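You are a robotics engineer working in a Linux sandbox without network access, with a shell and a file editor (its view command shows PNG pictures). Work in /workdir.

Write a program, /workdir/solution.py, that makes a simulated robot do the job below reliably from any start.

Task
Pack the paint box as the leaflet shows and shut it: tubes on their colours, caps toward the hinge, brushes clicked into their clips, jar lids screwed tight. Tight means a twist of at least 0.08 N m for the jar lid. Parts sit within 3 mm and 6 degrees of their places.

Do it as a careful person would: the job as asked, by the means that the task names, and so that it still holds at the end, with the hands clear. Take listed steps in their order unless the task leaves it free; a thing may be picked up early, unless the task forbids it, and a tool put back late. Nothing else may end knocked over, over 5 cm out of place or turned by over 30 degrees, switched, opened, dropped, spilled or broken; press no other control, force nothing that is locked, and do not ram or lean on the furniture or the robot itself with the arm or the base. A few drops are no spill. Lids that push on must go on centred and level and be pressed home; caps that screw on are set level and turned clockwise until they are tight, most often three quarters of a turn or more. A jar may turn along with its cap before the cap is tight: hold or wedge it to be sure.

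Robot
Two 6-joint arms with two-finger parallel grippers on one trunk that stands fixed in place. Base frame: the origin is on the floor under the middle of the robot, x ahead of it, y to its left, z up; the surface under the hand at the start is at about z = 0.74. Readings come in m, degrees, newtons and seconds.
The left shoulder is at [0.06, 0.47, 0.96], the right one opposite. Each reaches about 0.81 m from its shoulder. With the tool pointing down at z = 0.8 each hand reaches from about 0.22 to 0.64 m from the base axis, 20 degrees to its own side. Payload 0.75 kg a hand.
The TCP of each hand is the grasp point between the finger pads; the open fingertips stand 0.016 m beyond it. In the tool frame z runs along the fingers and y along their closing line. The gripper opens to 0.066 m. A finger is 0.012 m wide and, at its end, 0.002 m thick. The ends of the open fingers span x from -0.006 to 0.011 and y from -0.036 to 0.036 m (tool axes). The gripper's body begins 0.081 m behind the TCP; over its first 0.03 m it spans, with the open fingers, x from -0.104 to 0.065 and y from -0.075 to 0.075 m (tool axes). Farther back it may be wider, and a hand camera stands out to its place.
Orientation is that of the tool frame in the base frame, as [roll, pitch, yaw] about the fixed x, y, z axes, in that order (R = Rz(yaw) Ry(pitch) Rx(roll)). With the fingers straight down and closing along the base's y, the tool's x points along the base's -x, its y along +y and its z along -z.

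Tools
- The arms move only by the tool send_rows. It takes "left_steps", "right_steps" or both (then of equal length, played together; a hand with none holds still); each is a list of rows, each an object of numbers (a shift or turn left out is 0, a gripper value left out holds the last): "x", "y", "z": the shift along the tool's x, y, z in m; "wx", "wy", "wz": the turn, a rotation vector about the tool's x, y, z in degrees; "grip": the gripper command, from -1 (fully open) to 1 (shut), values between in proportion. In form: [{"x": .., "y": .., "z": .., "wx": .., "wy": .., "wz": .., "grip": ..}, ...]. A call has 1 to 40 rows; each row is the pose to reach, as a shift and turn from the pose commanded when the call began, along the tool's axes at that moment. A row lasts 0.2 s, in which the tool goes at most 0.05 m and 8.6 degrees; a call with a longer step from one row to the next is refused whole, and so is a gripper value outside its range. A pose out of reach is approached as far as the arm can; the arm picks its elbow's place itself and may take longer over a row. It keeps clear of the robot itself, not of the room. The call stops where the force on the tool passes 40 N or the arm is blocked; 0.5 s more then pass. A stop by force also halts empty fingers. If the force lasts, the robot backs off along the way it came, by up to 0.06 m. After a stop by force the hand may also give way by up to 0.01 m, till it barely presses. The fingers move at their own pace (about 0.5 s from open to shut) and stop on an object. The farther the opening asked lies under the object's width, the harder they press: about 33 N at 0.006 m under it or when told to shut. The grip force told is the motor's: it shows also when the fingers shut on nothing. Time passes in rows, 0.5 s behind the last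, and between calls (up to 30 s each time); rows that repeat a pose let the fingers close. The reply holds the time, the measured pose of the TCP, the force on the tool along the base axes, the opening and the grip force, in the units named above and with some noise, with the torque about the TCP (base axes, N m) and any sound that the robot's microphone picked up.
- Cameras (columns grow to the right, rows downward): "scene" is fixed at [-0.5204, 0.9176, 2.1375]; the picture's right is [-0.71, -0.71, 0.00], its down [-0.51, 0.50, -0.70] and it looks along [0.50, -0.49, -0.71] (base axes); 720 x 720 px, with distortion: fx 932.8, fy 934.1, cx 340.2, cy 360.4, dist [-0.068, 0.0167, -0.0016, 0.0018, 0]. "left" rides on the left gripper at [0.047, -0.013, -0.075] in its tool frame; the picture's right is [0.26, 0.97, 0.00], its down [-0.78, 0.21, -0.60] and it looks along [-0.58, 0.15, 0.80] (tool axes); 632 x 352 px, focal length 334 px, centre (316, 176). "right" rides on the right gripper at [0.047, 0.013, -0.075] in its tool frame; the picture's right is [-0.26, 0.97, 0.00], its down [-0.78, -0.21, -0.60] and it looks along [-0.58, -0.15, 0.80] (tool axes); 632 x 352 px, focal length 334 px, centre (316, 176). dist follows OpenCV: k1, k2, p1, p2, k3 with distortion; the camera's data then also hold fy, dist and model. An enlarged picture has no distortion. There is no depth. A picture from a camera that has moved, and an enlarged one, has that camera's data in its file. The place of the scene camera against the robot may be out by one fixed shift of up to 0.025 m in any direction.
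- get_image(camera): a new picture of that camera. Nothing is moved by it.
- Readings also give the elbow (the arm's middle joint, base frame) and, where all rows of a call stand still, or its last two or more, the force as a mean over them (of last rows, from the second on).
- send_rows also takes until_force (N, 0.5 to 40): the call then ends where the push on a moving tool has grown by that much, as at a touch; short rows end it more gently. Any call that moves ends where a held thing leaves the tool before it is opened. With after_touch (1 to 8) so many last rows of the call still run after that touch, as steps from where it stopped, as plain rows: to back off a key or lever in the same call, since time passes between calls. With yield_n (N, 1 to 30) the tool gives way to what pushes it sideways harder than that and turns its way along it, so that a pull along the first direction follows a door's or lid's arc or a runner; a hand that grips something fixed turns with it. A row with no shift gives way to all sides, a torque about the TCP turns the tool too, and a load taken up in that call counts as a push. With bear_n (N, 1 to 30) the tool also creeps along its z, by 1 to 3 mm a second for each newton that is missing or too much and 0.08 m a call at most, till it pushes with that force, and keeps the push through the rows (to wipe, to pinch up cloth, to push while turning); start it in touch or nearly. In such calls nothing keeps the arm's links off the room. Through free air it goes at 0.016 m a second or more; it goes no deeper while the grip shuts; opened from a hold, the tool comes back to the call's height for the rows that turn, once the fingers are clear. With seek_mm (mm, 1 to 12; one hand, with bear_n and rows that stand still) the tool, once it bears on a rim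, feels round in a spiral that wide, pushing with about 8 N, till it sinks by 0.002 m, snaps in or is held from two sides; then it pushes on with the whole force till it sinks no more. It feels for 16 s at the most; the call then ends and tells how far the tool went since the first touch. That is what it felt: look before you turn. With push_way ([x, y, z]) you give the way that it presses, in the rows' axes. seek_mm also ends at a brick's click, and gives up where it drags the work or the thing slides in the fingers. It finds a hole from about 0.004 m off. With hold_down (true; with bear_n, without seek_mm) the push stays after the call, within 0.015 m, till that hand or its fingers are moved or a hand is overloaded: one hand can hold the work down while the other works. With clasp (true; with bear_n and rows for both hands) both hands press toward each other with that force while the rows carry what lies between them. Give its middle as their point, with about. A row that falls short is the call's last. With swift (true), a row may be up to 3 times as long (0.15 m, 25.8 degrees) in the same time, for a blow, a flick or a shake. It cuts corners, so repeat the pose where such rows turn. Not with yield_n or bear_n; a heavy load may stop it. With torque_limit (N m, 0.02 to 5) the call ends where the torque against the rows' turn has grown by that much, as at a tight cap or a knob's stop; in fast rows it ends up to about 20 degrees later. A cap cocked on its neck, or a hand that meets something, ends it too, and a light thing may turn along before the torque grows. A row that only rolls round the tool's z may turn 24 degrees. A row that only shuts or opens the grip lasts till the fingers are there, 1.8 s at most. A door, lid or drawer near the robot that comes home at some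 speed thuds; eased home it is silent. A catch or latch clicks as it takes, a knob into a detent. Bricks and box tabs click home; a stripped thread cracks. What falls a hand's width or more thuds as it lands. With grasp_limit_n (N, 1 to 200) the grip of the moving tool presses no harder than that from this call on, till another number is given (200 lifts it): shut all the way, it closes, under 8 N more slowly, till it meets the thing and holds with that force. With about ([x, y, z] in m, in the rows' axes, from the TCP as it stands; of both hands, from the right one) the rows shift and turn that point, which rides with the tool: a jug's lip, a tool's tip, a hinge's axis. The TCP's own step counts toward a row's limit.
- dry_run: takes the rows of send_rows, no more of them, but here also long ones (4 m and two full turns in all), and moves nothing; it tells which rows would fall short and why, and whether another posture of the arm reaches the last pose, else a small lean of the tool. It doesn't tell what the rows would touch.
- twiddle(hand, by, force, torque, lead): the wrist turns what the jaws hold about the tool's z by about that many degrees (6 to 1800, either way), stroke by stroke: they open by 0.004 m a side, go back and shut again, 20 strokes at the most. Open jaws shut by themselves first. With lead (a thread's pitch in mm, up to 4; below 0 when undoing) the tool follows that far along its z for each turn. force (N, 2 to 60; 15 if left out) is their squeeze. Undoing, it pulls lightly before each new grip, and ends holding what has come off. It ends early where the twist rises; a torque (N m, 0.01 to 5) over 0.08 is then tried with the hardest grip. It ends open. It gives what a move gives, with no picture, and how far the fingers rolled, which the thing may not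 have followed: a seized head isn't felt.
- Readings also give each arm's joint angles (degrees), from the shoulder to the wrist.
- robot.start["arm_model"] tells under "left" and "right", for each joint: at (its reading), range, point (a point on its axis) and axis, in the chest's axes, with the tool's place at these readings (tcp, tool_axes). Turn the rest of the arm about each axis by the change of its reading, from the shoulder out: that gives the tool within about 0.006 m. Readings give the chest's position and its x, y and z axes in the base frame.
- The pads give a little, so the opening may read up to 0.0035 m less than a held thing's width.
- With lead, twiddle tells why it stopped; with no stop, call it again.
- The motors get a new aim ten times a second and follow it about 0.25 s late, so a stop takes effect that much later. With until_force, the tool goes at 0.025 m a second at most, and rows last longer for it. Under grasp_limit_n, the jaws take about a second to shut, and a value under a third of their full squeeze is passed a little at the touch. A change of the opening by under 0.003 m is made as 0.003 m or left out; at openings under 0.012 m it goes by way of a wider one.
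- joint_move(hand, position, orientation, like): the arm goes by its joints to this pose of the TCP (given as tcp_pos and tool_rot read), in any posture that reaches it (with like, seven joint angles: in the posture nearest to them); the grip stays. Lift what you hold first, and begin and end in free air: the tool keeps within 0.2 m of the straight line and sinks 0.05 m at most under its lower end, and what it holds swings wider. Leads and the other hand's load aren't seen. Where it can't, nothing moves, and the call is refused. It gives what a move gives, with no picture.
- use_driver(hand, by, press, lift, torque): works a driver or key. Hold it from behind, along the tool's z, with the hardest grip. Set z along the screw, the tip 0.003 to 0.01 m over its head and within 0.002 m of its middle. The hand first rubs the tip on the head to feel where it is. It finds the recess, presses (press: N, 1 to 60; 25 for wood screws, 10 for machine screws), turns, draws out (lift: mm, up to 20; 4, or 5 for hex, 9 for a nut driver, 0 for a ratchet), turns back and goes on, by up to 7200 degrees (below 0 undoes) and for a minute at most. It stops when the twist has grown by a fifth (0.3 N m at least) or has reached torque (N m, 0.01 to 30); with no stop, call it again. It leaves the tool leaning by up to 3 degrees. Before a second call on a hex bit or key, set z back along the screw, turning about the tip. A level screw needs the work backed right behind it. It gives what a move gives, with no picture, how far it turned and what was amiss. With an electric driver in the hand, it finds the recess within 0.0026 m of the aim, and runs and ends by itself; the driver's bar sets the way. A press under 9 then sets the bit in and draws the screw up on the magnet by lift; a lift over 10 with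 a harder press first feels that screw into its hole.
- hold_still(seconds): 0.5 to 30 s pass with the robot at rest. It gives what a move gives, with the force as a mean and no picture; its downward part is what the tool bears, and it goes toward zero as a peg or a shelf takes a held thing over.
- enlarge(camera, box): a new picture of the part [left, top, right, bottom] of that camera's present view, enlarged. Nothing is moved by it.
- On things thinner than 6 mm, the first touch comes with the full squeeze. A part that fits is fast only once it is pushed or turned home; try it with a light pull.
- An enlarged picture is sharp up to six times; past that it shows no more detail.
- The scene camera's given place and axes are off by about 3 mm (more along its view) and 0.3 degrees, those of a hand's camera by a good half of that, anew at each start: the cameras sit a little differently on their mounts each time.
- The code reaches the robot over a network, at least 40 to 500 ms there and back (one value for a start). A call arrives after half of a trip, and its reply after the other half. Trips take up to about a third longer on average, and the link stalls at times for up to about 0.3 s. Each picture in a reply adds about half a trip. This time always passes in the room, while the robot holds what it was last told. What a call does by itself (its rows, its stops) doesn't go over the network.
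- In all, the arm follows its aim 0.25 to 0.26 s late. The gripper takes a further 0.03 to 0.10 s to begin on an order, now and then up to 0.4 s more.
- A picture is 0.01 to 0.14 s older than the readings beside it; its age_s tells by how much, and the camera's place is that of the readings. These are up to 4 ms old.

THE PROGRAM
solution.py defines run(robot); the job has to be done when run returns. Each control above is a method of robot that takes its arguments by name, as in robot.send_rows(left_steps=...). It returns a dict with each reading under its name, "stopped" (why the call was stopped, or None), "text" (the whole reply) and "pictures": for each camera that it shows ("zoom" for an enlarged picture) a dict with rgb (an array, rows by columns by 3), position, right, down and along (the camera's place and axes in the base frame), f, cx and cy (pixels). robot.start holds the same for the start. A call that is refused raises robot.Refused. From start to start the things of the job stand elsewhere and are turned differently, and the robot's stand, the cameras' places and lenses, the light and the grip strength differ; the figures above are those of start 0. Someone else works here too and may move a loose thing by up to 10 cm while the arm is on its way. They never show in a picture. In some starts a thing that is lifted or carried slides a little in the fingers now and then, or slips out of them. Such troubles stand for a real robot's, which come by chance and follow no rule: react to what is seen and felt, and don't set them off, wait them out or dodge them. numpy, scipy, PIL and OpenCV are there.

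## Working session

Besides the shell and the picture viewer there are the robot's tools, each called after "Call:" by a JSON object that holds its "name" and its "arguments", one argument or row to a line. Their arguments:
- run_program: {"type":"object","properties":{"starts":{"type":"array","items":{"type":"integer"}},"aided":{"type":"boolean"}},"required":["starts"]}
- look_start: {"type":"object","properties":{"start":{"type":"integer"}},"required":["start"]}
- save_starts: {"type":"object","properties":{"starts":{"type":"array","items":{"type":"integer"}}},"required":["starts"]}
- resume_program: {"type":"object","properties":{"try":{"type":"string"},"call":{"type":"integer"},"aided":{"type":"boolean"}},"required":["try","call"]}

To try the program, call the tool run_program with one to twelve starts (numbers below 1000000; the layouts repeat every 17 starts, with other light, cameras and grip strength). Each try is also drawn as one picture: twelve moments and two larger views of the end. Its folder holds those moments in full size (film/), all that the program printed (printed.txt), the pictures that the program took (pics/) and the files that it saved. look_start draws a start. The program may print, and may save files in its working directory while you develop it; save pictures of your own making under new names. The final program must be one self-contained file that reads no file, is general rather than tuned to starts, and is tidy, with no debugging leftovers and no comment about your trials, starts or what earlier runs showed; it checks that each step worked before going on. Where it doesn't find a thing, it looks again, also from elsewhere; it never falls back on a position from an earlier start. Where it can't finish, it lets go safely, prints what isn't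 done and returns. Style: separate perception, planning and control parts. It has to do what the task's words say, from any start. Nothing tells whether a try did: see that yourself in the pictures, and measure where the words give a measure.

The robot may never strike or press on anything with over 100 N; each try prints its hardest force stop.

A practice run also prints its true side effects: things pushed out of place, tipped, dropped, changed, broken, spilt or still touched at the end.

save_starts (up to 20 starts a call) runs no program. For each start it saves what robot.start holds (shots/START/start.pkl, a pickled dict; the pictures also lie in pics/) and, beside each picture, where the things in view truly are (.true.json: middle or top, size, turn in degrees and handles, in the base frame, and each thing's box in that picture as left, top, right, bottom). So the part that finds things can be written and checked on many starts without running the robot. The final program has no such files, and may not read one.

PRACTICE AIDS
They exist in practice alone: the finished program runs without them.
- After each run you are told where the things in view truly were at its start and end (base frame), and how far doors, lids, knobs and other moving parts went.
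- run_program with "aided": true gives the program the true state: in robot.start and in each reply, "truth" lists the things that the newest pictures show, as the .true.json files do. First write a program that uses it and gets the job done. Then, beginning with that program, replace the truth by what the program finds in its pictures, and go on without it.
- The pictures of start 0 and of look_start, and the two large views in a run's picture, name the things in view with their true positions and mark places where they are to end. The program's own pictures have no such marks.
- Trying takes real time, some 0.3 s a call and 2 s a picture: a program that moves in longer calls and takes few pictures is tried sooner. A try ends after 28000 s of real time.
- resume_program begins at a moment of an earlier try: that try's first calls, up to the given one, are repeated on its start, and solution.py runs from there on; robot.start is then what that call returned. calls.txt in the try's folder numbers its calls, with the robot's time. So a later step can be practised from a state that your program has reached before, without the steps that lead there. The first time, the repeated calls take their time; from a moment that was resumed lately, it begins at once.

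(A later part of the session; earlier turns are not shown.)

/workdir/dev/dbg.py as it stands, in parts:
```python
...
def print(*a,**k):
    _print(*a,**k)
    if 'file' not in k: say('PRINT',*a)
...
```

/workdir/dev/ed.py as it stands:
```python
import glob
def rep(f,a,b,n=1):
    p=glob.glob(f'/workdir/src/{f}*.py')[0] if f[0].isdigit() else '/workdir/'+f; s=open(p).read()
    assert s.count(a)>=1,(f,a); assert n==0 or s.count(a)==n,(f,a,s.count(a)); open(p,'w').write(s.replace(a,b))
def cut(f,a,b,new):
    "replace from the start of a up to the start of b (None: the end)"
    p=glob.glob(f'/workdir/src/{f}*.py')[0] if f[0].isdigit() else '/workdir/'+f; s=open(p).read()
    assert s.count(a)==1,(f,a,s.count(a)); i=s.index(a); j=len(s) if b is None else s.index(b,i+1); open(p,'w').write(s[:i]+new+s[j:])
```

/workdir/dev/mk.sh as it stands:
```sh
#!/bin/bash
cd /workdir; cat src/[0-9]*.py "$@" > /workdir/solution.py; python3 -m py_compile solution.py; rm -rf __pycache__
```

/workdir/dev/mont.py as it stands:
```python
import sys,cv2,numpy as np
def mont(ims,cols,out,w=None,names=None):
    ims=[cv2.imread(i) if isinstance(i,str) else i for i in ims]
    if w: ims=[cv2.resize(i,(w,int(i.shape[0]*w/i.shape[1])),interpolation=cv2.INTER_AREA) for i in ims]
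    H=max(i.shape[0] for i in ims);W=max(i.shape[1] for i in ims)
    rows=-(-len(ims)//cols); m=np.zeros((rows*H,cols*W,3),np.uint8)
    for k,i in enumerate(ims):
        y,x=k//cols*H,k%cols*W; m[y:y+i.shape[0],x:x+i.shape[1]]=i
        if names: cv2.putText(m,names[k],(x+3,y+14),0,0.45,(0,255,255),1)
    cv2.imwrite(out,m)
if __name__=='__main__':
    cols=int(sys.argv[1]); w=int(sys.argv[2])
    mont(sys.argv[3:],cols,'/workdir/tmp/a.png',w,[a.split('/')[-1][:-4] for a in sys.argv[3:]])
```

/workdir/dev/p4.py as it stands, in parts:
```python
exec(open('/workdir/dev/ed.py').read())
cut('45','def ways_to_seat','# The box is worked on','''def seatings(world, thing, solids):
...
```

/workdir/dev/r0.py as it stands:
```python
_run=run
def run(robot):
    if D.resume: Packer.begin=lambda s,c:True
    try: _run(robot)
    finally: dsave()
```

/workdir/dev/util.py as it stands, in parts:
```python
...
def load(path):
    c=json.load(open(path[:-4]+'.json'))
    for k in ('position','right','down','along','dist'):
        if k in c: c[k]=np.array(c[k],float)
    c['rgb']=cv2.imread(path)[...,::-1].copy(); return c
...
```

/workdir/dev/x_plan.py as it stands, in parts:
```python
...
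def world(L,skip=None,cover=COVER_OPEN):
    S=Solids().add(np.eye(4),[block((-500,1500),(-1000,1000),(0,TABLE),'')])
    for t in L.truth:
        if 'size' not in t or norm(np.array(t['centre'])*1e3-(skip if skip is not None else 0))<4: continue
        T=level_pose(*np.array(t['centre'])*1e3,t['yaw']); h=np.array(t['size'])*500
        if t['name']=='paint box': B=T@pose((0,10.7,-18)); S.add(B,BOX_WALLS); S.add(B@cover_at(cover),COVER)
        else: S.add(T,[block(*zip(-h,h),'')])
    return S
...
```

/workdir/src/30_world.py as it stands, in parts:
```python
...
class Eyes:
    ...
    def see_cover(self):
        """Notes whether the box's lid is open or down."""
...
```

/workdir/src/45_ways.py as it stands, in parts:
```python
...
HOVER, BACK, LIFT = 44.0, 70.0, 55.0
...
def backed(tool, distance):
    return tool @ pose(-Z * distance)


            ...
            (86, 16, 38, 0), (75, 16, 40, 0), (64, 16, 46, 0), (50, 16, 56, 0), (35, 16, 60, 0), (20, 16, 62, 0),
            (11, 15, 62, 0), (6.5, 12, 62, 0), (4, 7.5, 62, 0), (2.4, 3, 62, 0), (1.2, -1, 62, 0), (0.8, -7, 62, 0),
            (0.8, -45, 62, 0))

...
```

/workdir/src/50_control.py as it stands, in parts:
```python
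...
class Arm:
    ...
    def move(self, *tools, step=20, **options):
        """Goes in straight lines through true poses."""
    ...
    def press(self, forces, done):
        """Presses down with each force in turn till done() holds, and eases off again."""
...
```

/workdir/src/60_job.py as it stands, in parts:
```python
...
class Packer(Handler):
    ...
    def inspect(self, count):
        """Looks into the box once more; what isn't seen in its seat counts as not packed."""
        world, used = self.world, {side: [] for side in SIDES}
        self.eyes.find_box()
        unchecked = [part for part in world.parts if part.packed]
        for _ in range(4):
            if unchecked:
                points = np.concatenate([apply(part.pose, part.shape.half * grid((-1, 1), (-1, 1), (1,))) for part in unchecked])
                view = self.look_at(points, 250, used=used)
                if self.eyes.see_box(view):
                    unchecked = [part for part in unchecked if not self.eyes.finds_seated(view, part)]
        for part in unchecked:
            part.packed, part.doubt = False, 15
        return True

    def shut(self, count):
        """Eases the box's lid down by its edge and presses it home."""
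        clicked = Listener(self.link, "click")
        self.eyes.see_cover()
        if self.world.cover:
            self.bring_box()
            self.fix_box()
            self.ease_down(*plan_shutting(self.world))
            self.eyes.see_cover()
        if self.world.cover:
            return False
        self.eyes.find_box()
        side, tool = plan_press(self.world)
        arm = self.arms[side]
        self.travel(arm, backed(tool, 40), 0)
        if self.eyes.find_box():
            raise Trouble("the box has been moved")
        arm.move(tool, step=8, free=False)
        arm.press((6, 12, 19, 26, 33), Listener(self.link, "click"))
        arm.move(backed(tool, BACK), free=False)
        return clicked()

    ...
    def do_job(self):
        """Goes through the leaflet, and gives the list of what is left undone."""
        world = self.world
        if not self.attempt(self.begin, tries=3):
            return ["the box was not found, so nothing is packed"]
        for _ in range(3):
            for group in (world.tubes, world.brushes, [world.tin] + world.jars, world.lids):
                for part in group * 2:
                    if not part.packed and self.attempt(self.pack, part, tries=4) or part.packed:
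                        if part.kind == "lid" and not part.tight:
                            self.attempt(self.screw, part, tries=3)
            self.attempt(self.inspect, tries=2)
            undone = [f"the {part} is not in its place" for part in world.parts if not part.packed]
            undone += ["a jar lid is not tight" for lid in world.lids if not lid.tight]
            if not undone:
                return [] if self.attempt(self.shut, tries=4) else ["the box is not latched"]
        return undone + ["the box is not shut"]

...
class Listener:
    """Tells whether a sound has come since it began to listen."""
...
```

```bash
cd /workdir && ls runs/028*/pics | tail -12; python3 dev/mont.py 2 620 $(ls runs/028*/pics/*zoom*.png | tail -3) runs/028*/film/11*.png
```

```text
617_zoom.json
617_zoom.png
620_left.json
620_left.png
622_zoom.json
622_zoom.png
640_zoom.json
640_zoom.png
641_zoom.json
641_zoom.png
643_zoom.json
643_zoom.png
```

View /workdir/tmp/a.png

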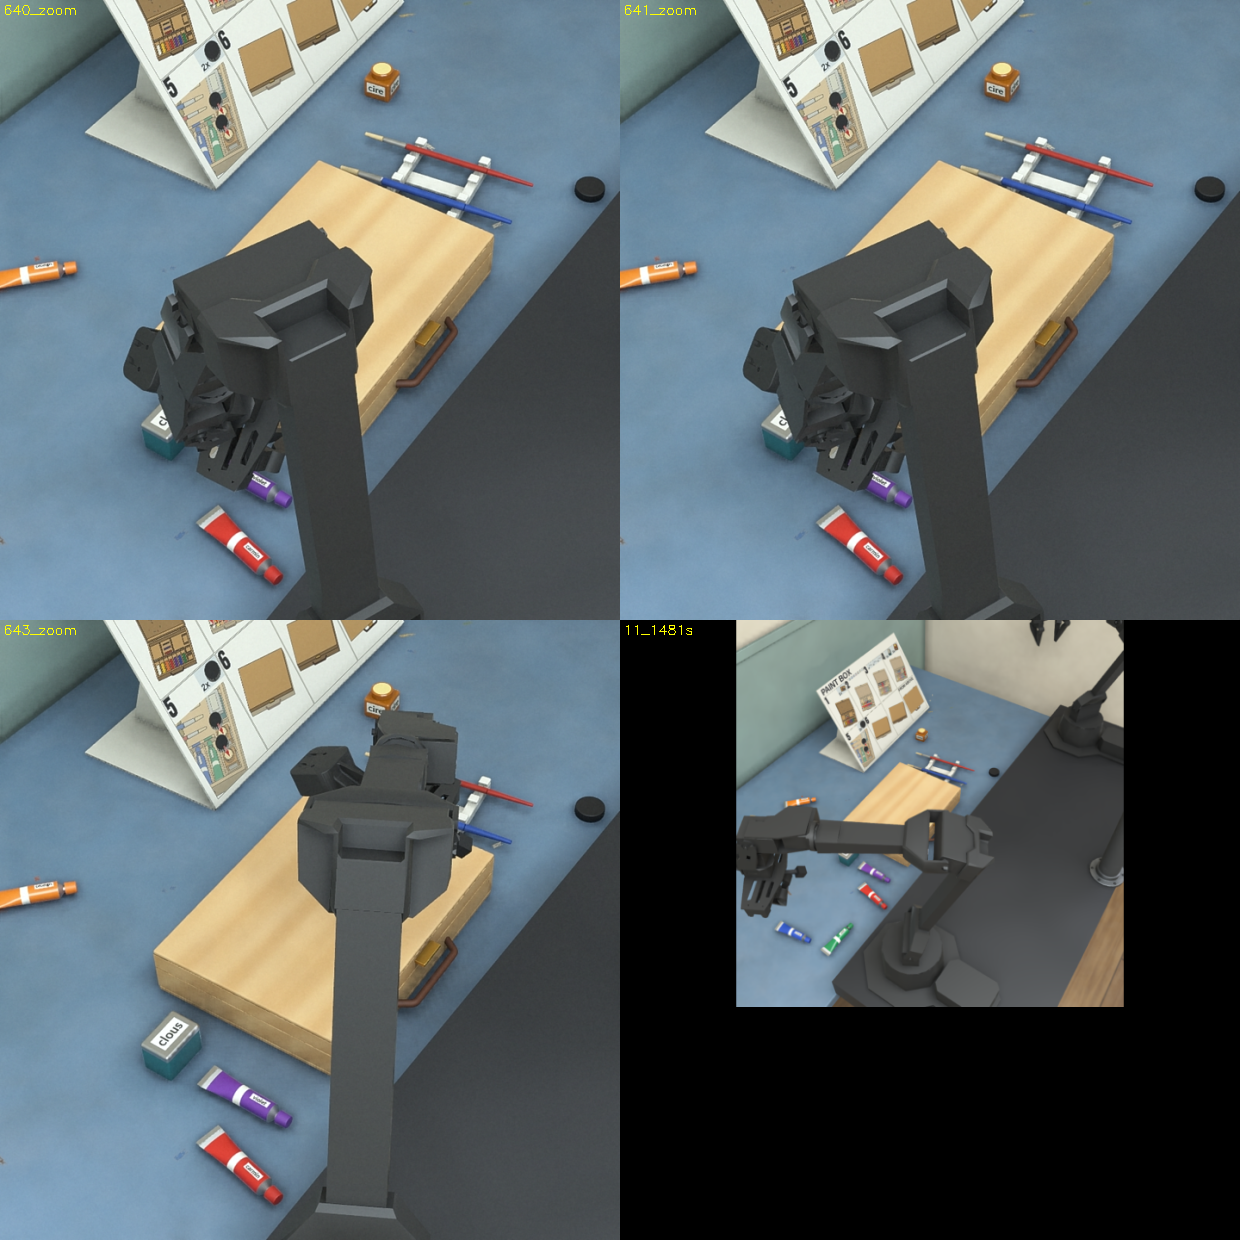

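```bash
cd /workdir && grep -h -o "heard[^'\"]*" runs/*/printed.txt runs/*/log.txt | sort | uniq -c; grep -l thud runs/*/printed.txt; python3 - <<'EOF'
import json
t=json.load(open('/workdir/shots/0/pics/000_scene.true.json'))
print({k:v for k,v in t.items() if k!='things'})
for x in t['things']:
    if 'box' in x['name'] or x['name'] not in ('jar lid','wax jar') and 'paint' not in x['name']: print(x)
import pickle
s=pickle.load(open('/workdir/runs/028_start12/snaps.pkl','rb'))
for sn in s[-4:]: print(sn['n'],[x for x in sn['truth'] if 'box' in x['name']])
EOF
```

```text
      3 heard: snap
      3 heard: thud
runs/012_start12/printed.txt
{'time_s': 0.0}
{'name': 'paint box', 'centre': [0.456, 0.005, 0.758], 'size': [0.296, 0.243, 0.036], 'yaw': -85.0, 'tilt': 0, 'foot_top_z': [0.74, 0.776], 'box': [226, 307, 402, 437]}
{'name': 'tack tin', 'centre': [0.275, -0.285, 0.759], 'size': [0.034, 0.05, 0.038], 'yaw': -4.0, 'tilt': 0, 'foot_top_z': [0.74, 0.778], 'box': [464, 324, 493, 353]}
569 [{'name': 'paint box', 'centre': [0.361, 0.07, 0.758], 'size': [0.296, 0.243, 0.036], 'yaw': -88.0, 'tilt': 0, 'foot_top_z': [0.74, 0.776]}]
587 [{'name': 'paint box', 'centre': [0.361, 0.07, 0.758], 'size': [0.296, 0.243, 0.036], 'yaw': -88.0, 'tilt': 0, 'foot_top_z': [0.74, 0.776]}]
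588 [{'name': 'paint box', 'centre': [0.361, 0.07, 0.758], 'size': [0.296, 0.243, 0.036], 'yaw': -88.0, 'tilt': 0, 'foot_top_z': [0.74, 0.776]}]
590 [{'name': 'paint box', 'centre': [0.361, 0.07, 0.758], 'size': [0.296, 0.243, 0.036], 'yaw': -88.0, 'tilt': 0, 'foot_top_z': [0.74, 0.776]}]
```

```bash
cd /workdir && cat > /tmp/e.py <<'EOF'
exec(open('/workdir/dev/ed.py').read())
rep('45','''(6.5, 12, 62, 0), (4, 7.5, 62, 0), (2.4, 3, 62, 0), (1.2, -1, 62, 0), (0.8, -7, 62, 0),
            (0.8, -45, 62, 0))''','''(6.5, 12, 62, 0), (3.4, 9, 62, 0), (2, 6, 62, 0), (1.1, 3.5, 62, 0),
            (0.6, 1, 62, 0), (0.4, -2, 62, 0), (0.4, -7, 62, 0), (0.8, -45, 62, 0))''')
rep('60','''        unchecked = [part for part in world.parts if part.packed]
''','''        covered = [jar for jar, lid in zip(world.jars, world.lids) if lid.packed]
        unchecked = [part for part in world.parts if part.packed and part not in covered]
''')
rep('60','''        clicked = Listener(self.link, "click")
        self.eyes.see_cover()''','''        self.eyes.see_cover()''')
rep('60','''        arm.press((6, 12, 19, 26, 33), Listener(self.link, "click"))
        arm.move(backed(tool, BACK), free=False)
        return clicked()''','''        arm.press((8, 16, 25), Listener(self.link, "click"))
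        arm.move(backed(tool, BACK), free=False)
        return True''')
rep('60','["the box is not latched"]','["the box is not shut"]')
EOF
python3 /tmp/e.py; dev/mk.sh dev/dbg.py dev/r0.py
```

```text
(no output)
```

Call:
{"name": "run_program", "arguments": {
  "starts": [12,0],
  "aided": true
}}

```text
start 12: the program ran to its end; ended at 2326 s after 1095 calls; force stops 0; side effects: none; picture: runs/029_start12/film.png
truly, at the start (base frame, m): paint box middle [0.365, 0.074, 0.758], turned -88.0 degrees; white paint tube middle [0.475, 0.276, 0.749], turned 85.0 degrees; yellow paint tube middle [0.418, 0.38, 0.749], turned 34.0 degrees; orange paint tube middle [0.67, 0.205, 0.749], turned 138.0 degrees; red paint tube middle [0.273, 0.345, 0.749], turned 79.0 degrees; purple paint tube middle [0.316, 0.284, 0.749], turned 91.0 degrees; blue paint tube middle [0.37, 0.542, 0.749], turned 99.0 degrees; green paint tube middle [0.27, 0.489, 0.749], turned 177.0 degrees; wax jar middle [0.538, -0.27, 0.758], turned -81.0 degrees; wax jar middle [0.32, -0.278, 0.758], turned -111.0 degrees; tack tin middle [0.412, -0.335, 0.759], turned 166.0 degrees; red paint brush middle [0.397, -0.199, 0.756], turned 9.0 degrees; blue paint brush middle [0.386, -0.133, 0.756], turned 9.0 degrees; black paint brush middle [0.392, -0.166, 0.757], turned 9.0 degrees; jar lid middle [0.285, -0.334, 0.745], turned 3.0 degrees; jar lid middle [0.241, -0.255, 0.745], turned 28.0 degrees
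truly, at the end (base frame, m): paint box middle [0.364, 0.078, 0.758], turned -88.0 degrees; white paint tube middle [0.321, 0.199, 0.757], turned -91.0 degrees; yellow paint tube middle [0.32, 0.169, 0.757], turned -88.0 degrees; orange paint tube middle [0.668, 0.208, 0.749], turned 133.0 degrees; red paint tube middle [0.323, 0.104, 0.757], turned -89.0 degrees; purple paint tube middle [0.326, 0.071, 0.757], turned -89.0 degrees; blue paint tube middle [0.326, 0.038, 0.757], turned -89.0 degrees; green paint tube middle [0.325, 0.005, 0.757], turned -89.0 degrees; wax jar middle [0.311, -0.04, 0.766], turned -90.0 degrees; wax jar middle [0.365, -0.039, 0.766], turned -179.0 degrees; tack tin middle [0.433, -0.036, 0.767], turned -88.0 degrees; red paint brush middle [0.4, 0.106, 0.765], turned -88.0 degrees; blue paint brush middle [0.427, 0.107, 0.766], turned -89.0 degrees; black paint brush middle [0.454, 0.108, 0.766], turned -89.0 degrees; jar lid middle [0.311, -0.04, 0.782], turned -79.0 degrees; jar lid middle [0.365, -0.039, 0.782], turned -61.0 degrees
Trying anew: the white tube is not in the hand.
Trying anew: the white tube is not to be found.
Trying anew: the white tube is not to be found.
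Trying anew: the arm has no free way.
Trying anew: the arm has no free way.
Trying anew: the arm has no free way.
Trying anew: the arm has no free way.
Trying anew: the white tube is not to be found.
Trying anew: the white tube is not to be found.
Trying anew: the white tube is not to be found.
Trying anew: the white tube is not to be found.
Trying anew: the arm has no free way.
Trying anew: the arm has no free way.
Trying anew: the arm has no free way.
Trying anew: the arm has no free way.
Trying anew: the jar doesn't go in.
Trying anew: the white tube is not to be found.
Trying anew: there is no way to move the white tube.
Trying anew: there is no way to move the white tube.
Trying anew: there is no way to move the white tube.
Trying anew: the arm has no free way.
Trying anew: the arm has no free way.
Trying anew: a pose was out of reach.
Trying anew: the orange tube is not where it was.
Trying anew: there is no way to move the white tube.
Trying anew: there is no way to move the white tube.
Trying anew: there is no way to move the white tube.
Trying anew: there is no way to move the white tube.
Trying anew: the orange tube is not where it was.
Trying anew: the orange tube is not where it was.
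Trying anew: the orange tube is not where it was.
Trying anew: the orange tube is not where it was.
Trying anew: the arm has no free way.
Trying anew: there is no way to move the white tube.
Trying anew: there is no way to move the white tube.
Trying anew: there is no way to move the white tube.
Trying anew: there is no way to move the white tube.
Trying anew: the arm has no free way.
Trying anew: the arm has no free way.
Trying anew: the arm has no free way.
Trying anew: the arm has no free way.
Trying anew: there is no way to move the white tube.
Trying anew: there is no way to move the white tube.
Trying anew: there is no way to move the white tube.
Trying anew: there is no way to move the white tube.
Trying anew: the arm has no free way.
Trying anew: the arm has no free way.
Trying anew: the arm has no free way.
Trying anew: the arm has no free way.
Not done: the white tube is not in its place; the orange tube is not in its place; the box is not shut.
calls 1095 pics 332 real 2497 cpu 314 sim 2326.2

start 0: the program ran to its end; ended at 5087 s after 3464 calls; force stops 85, the hardest at 53 N; side effects: pochade jar0 is still touched; pochade cap0 is still touched; picture: runs/029_start0/film.png
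truly, at the start (base frame, m): paint box middle [0.456, 0.005, 0.758], turned -85.0 degrees; white paint tube middle [0.344, 0.23, 0.749], turned -82.0 degrees; yellow paint tube middle [0.417, 0.464, 0.749], turned -140.0 degrees; orange paint tube middle [0.328, 0.295, 0.749], turned -104.0 degrees; red paint tube middle [0.486, 0.217, 0.749], turned 64.0 degrees; purple paint tube middle [0.286, 0.435, 0.749], turned -111.0 degrees; blue paint tube middle [0.657, 0.185, 0.749], turned -137.0 degrees; green paint tube middle [0.656, 0.316, 0.749], turned 27.0 degrees; wax jar middle [0.578, -0.452, 0.758], turned 82.0 degrees; wax jar middle [0.283, -0.132, 0.758], turned 108.0 degrees; tack tin middle [0.275, -0.285, 0.759], turned -4.0 degrees; red paint brush middle [0.435, -0.259, 0.756], turned 0.0 degrees; blue paint brush middle [0.435, -0.192, 0.756], turned 0.0 degrees; black paint brush middle [0.435, -0.225, 0.757], turned 0.0 degrees; jar lid middle [0.592, -0.242, 0.745], turned -50.0 degrees; jar lid middle [0.398, -0.336, 0.745], turned 125.0 degrees
truly, at the end (base frame, m): paint box middle [0.334, 0.046, 0.758], turned -92.0 degrees; white paint tube middle [0.299, 0.174, 0.757], turned -91.0 degrees; yellow paint tube middle [0.298, 0.141, 0.757], turned -91.0 degrees; orange paint tube middle [0.298, 0.107, 0.757], turned -92.0 degrees; red paint tube middle [0.297, 0.075, 0.757], turned -91.0 degrees; purple paint tube middle [0.296, 0.042, 0.757], turned -91.0 degrees; blue paint tube middle [0.652, 0.188, 0.749], turned -136.0 degrees; green paint tube middle [0.292, -0.025, 0.757], turned -92.0 degrees; wax jar middle [0.269, -0.589, 1.032], turned -70.0 degrees; wax jar middle [0.328, -0.072, 0.77], turned 88.0 degrees; tack tin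 middle [0.399, -0.073, 0.771], turned 88.0 degrees; red paint brush middle [0.392, -0.241, 0.756], turned 12.0 degrees; blue paint brush middle [0.398, -0.176, 0.757], turned -13.0 degrees; black paint brush middle [0.426, 0.07, 0.767], turned -92.0 degrees; jar lid middle [0.27, -0.588, 1.048], turned -161.0 degrees; jar lid middle [0.329, -0.054, 0.776], turned -23.0 degrees
s refused: it found no way there; nothing moved.
Trying anew: joint_move was refused: it found no way there; nothing moved.
Trying anew: joint_move was refused: it found no way there; nothing moved.
Trying anew: joint_move was refused: it found no way there; nothing moved.
Trying anew: joint_move was refused: it found no way there; nothing moved.
Trying anew: joint_move was refused: it found no way there; nothing moved.
Trying anew: joint_move was refused: it found no way there; nothing moved.
Trying anew: joint_move was refused: it found no way there; nothing moved.
Trying anew: joint_move was refused: it found no way there; nothing moved.
Trying anew: joint_move was refused: it found no way there; nothing moved.
Trying anew: joint_move was refused: it found no way there; nothing moved.
Trying anew: joint_move was refused: it found no way there; nothing moved.
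Trying anew: joint_move was refused: it found no way there; nothing moved.
Trying anew: joint_move was refused: it found no way there; nothing moved.
Trying anew: joint_move was refused: it found no way there; nothing moved.
Trying anew: joint_move was refused: it found no way there; nothing moved.
Trying anew: joint_move was refused: it found no way there; nothing moved.
Trying anew: joint_move was refused: it found no way there; nothing moved.
Trying anew: joint_move was refused: it found no way there; nothing moved.
Trying anew: joint_move was refused: it found no way there; nothing moved.
Trying anew: joint_move was refused: it found no way there; nothing moved.
Trying anew: joint_move was refused: it found no way there; nothing moved.
Trying anew: joint_move was refused: it found no way there; nothing moved.
Trying anew: joint_move was refused: it found no way there; nothing moved.
Trying anew: joint_move was refused: it found no way there; nothing moved.
Trying anew: joint_move was refused: it found no way there; nothing moved.
Trying anew: joint_move was refused: it found no way there; nothing moved.
Trying anew: joint_move was refused: it found no way there; nothing moved.
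Trying anew: joint_move was refused: it found no way there; nothing moved.
Trying anew: joint_move was refused: it found no way there; nothing moved.
Not done: the blue tube is not in its place; the red brush is not in its place; the blue brush is not in its place; the black brush is not in its place; the lid is not in its place; a jar lid is not tight; the box is not shut.
calls 3464 pics 771 real 6264 cpu 652 sim 5086.8
```

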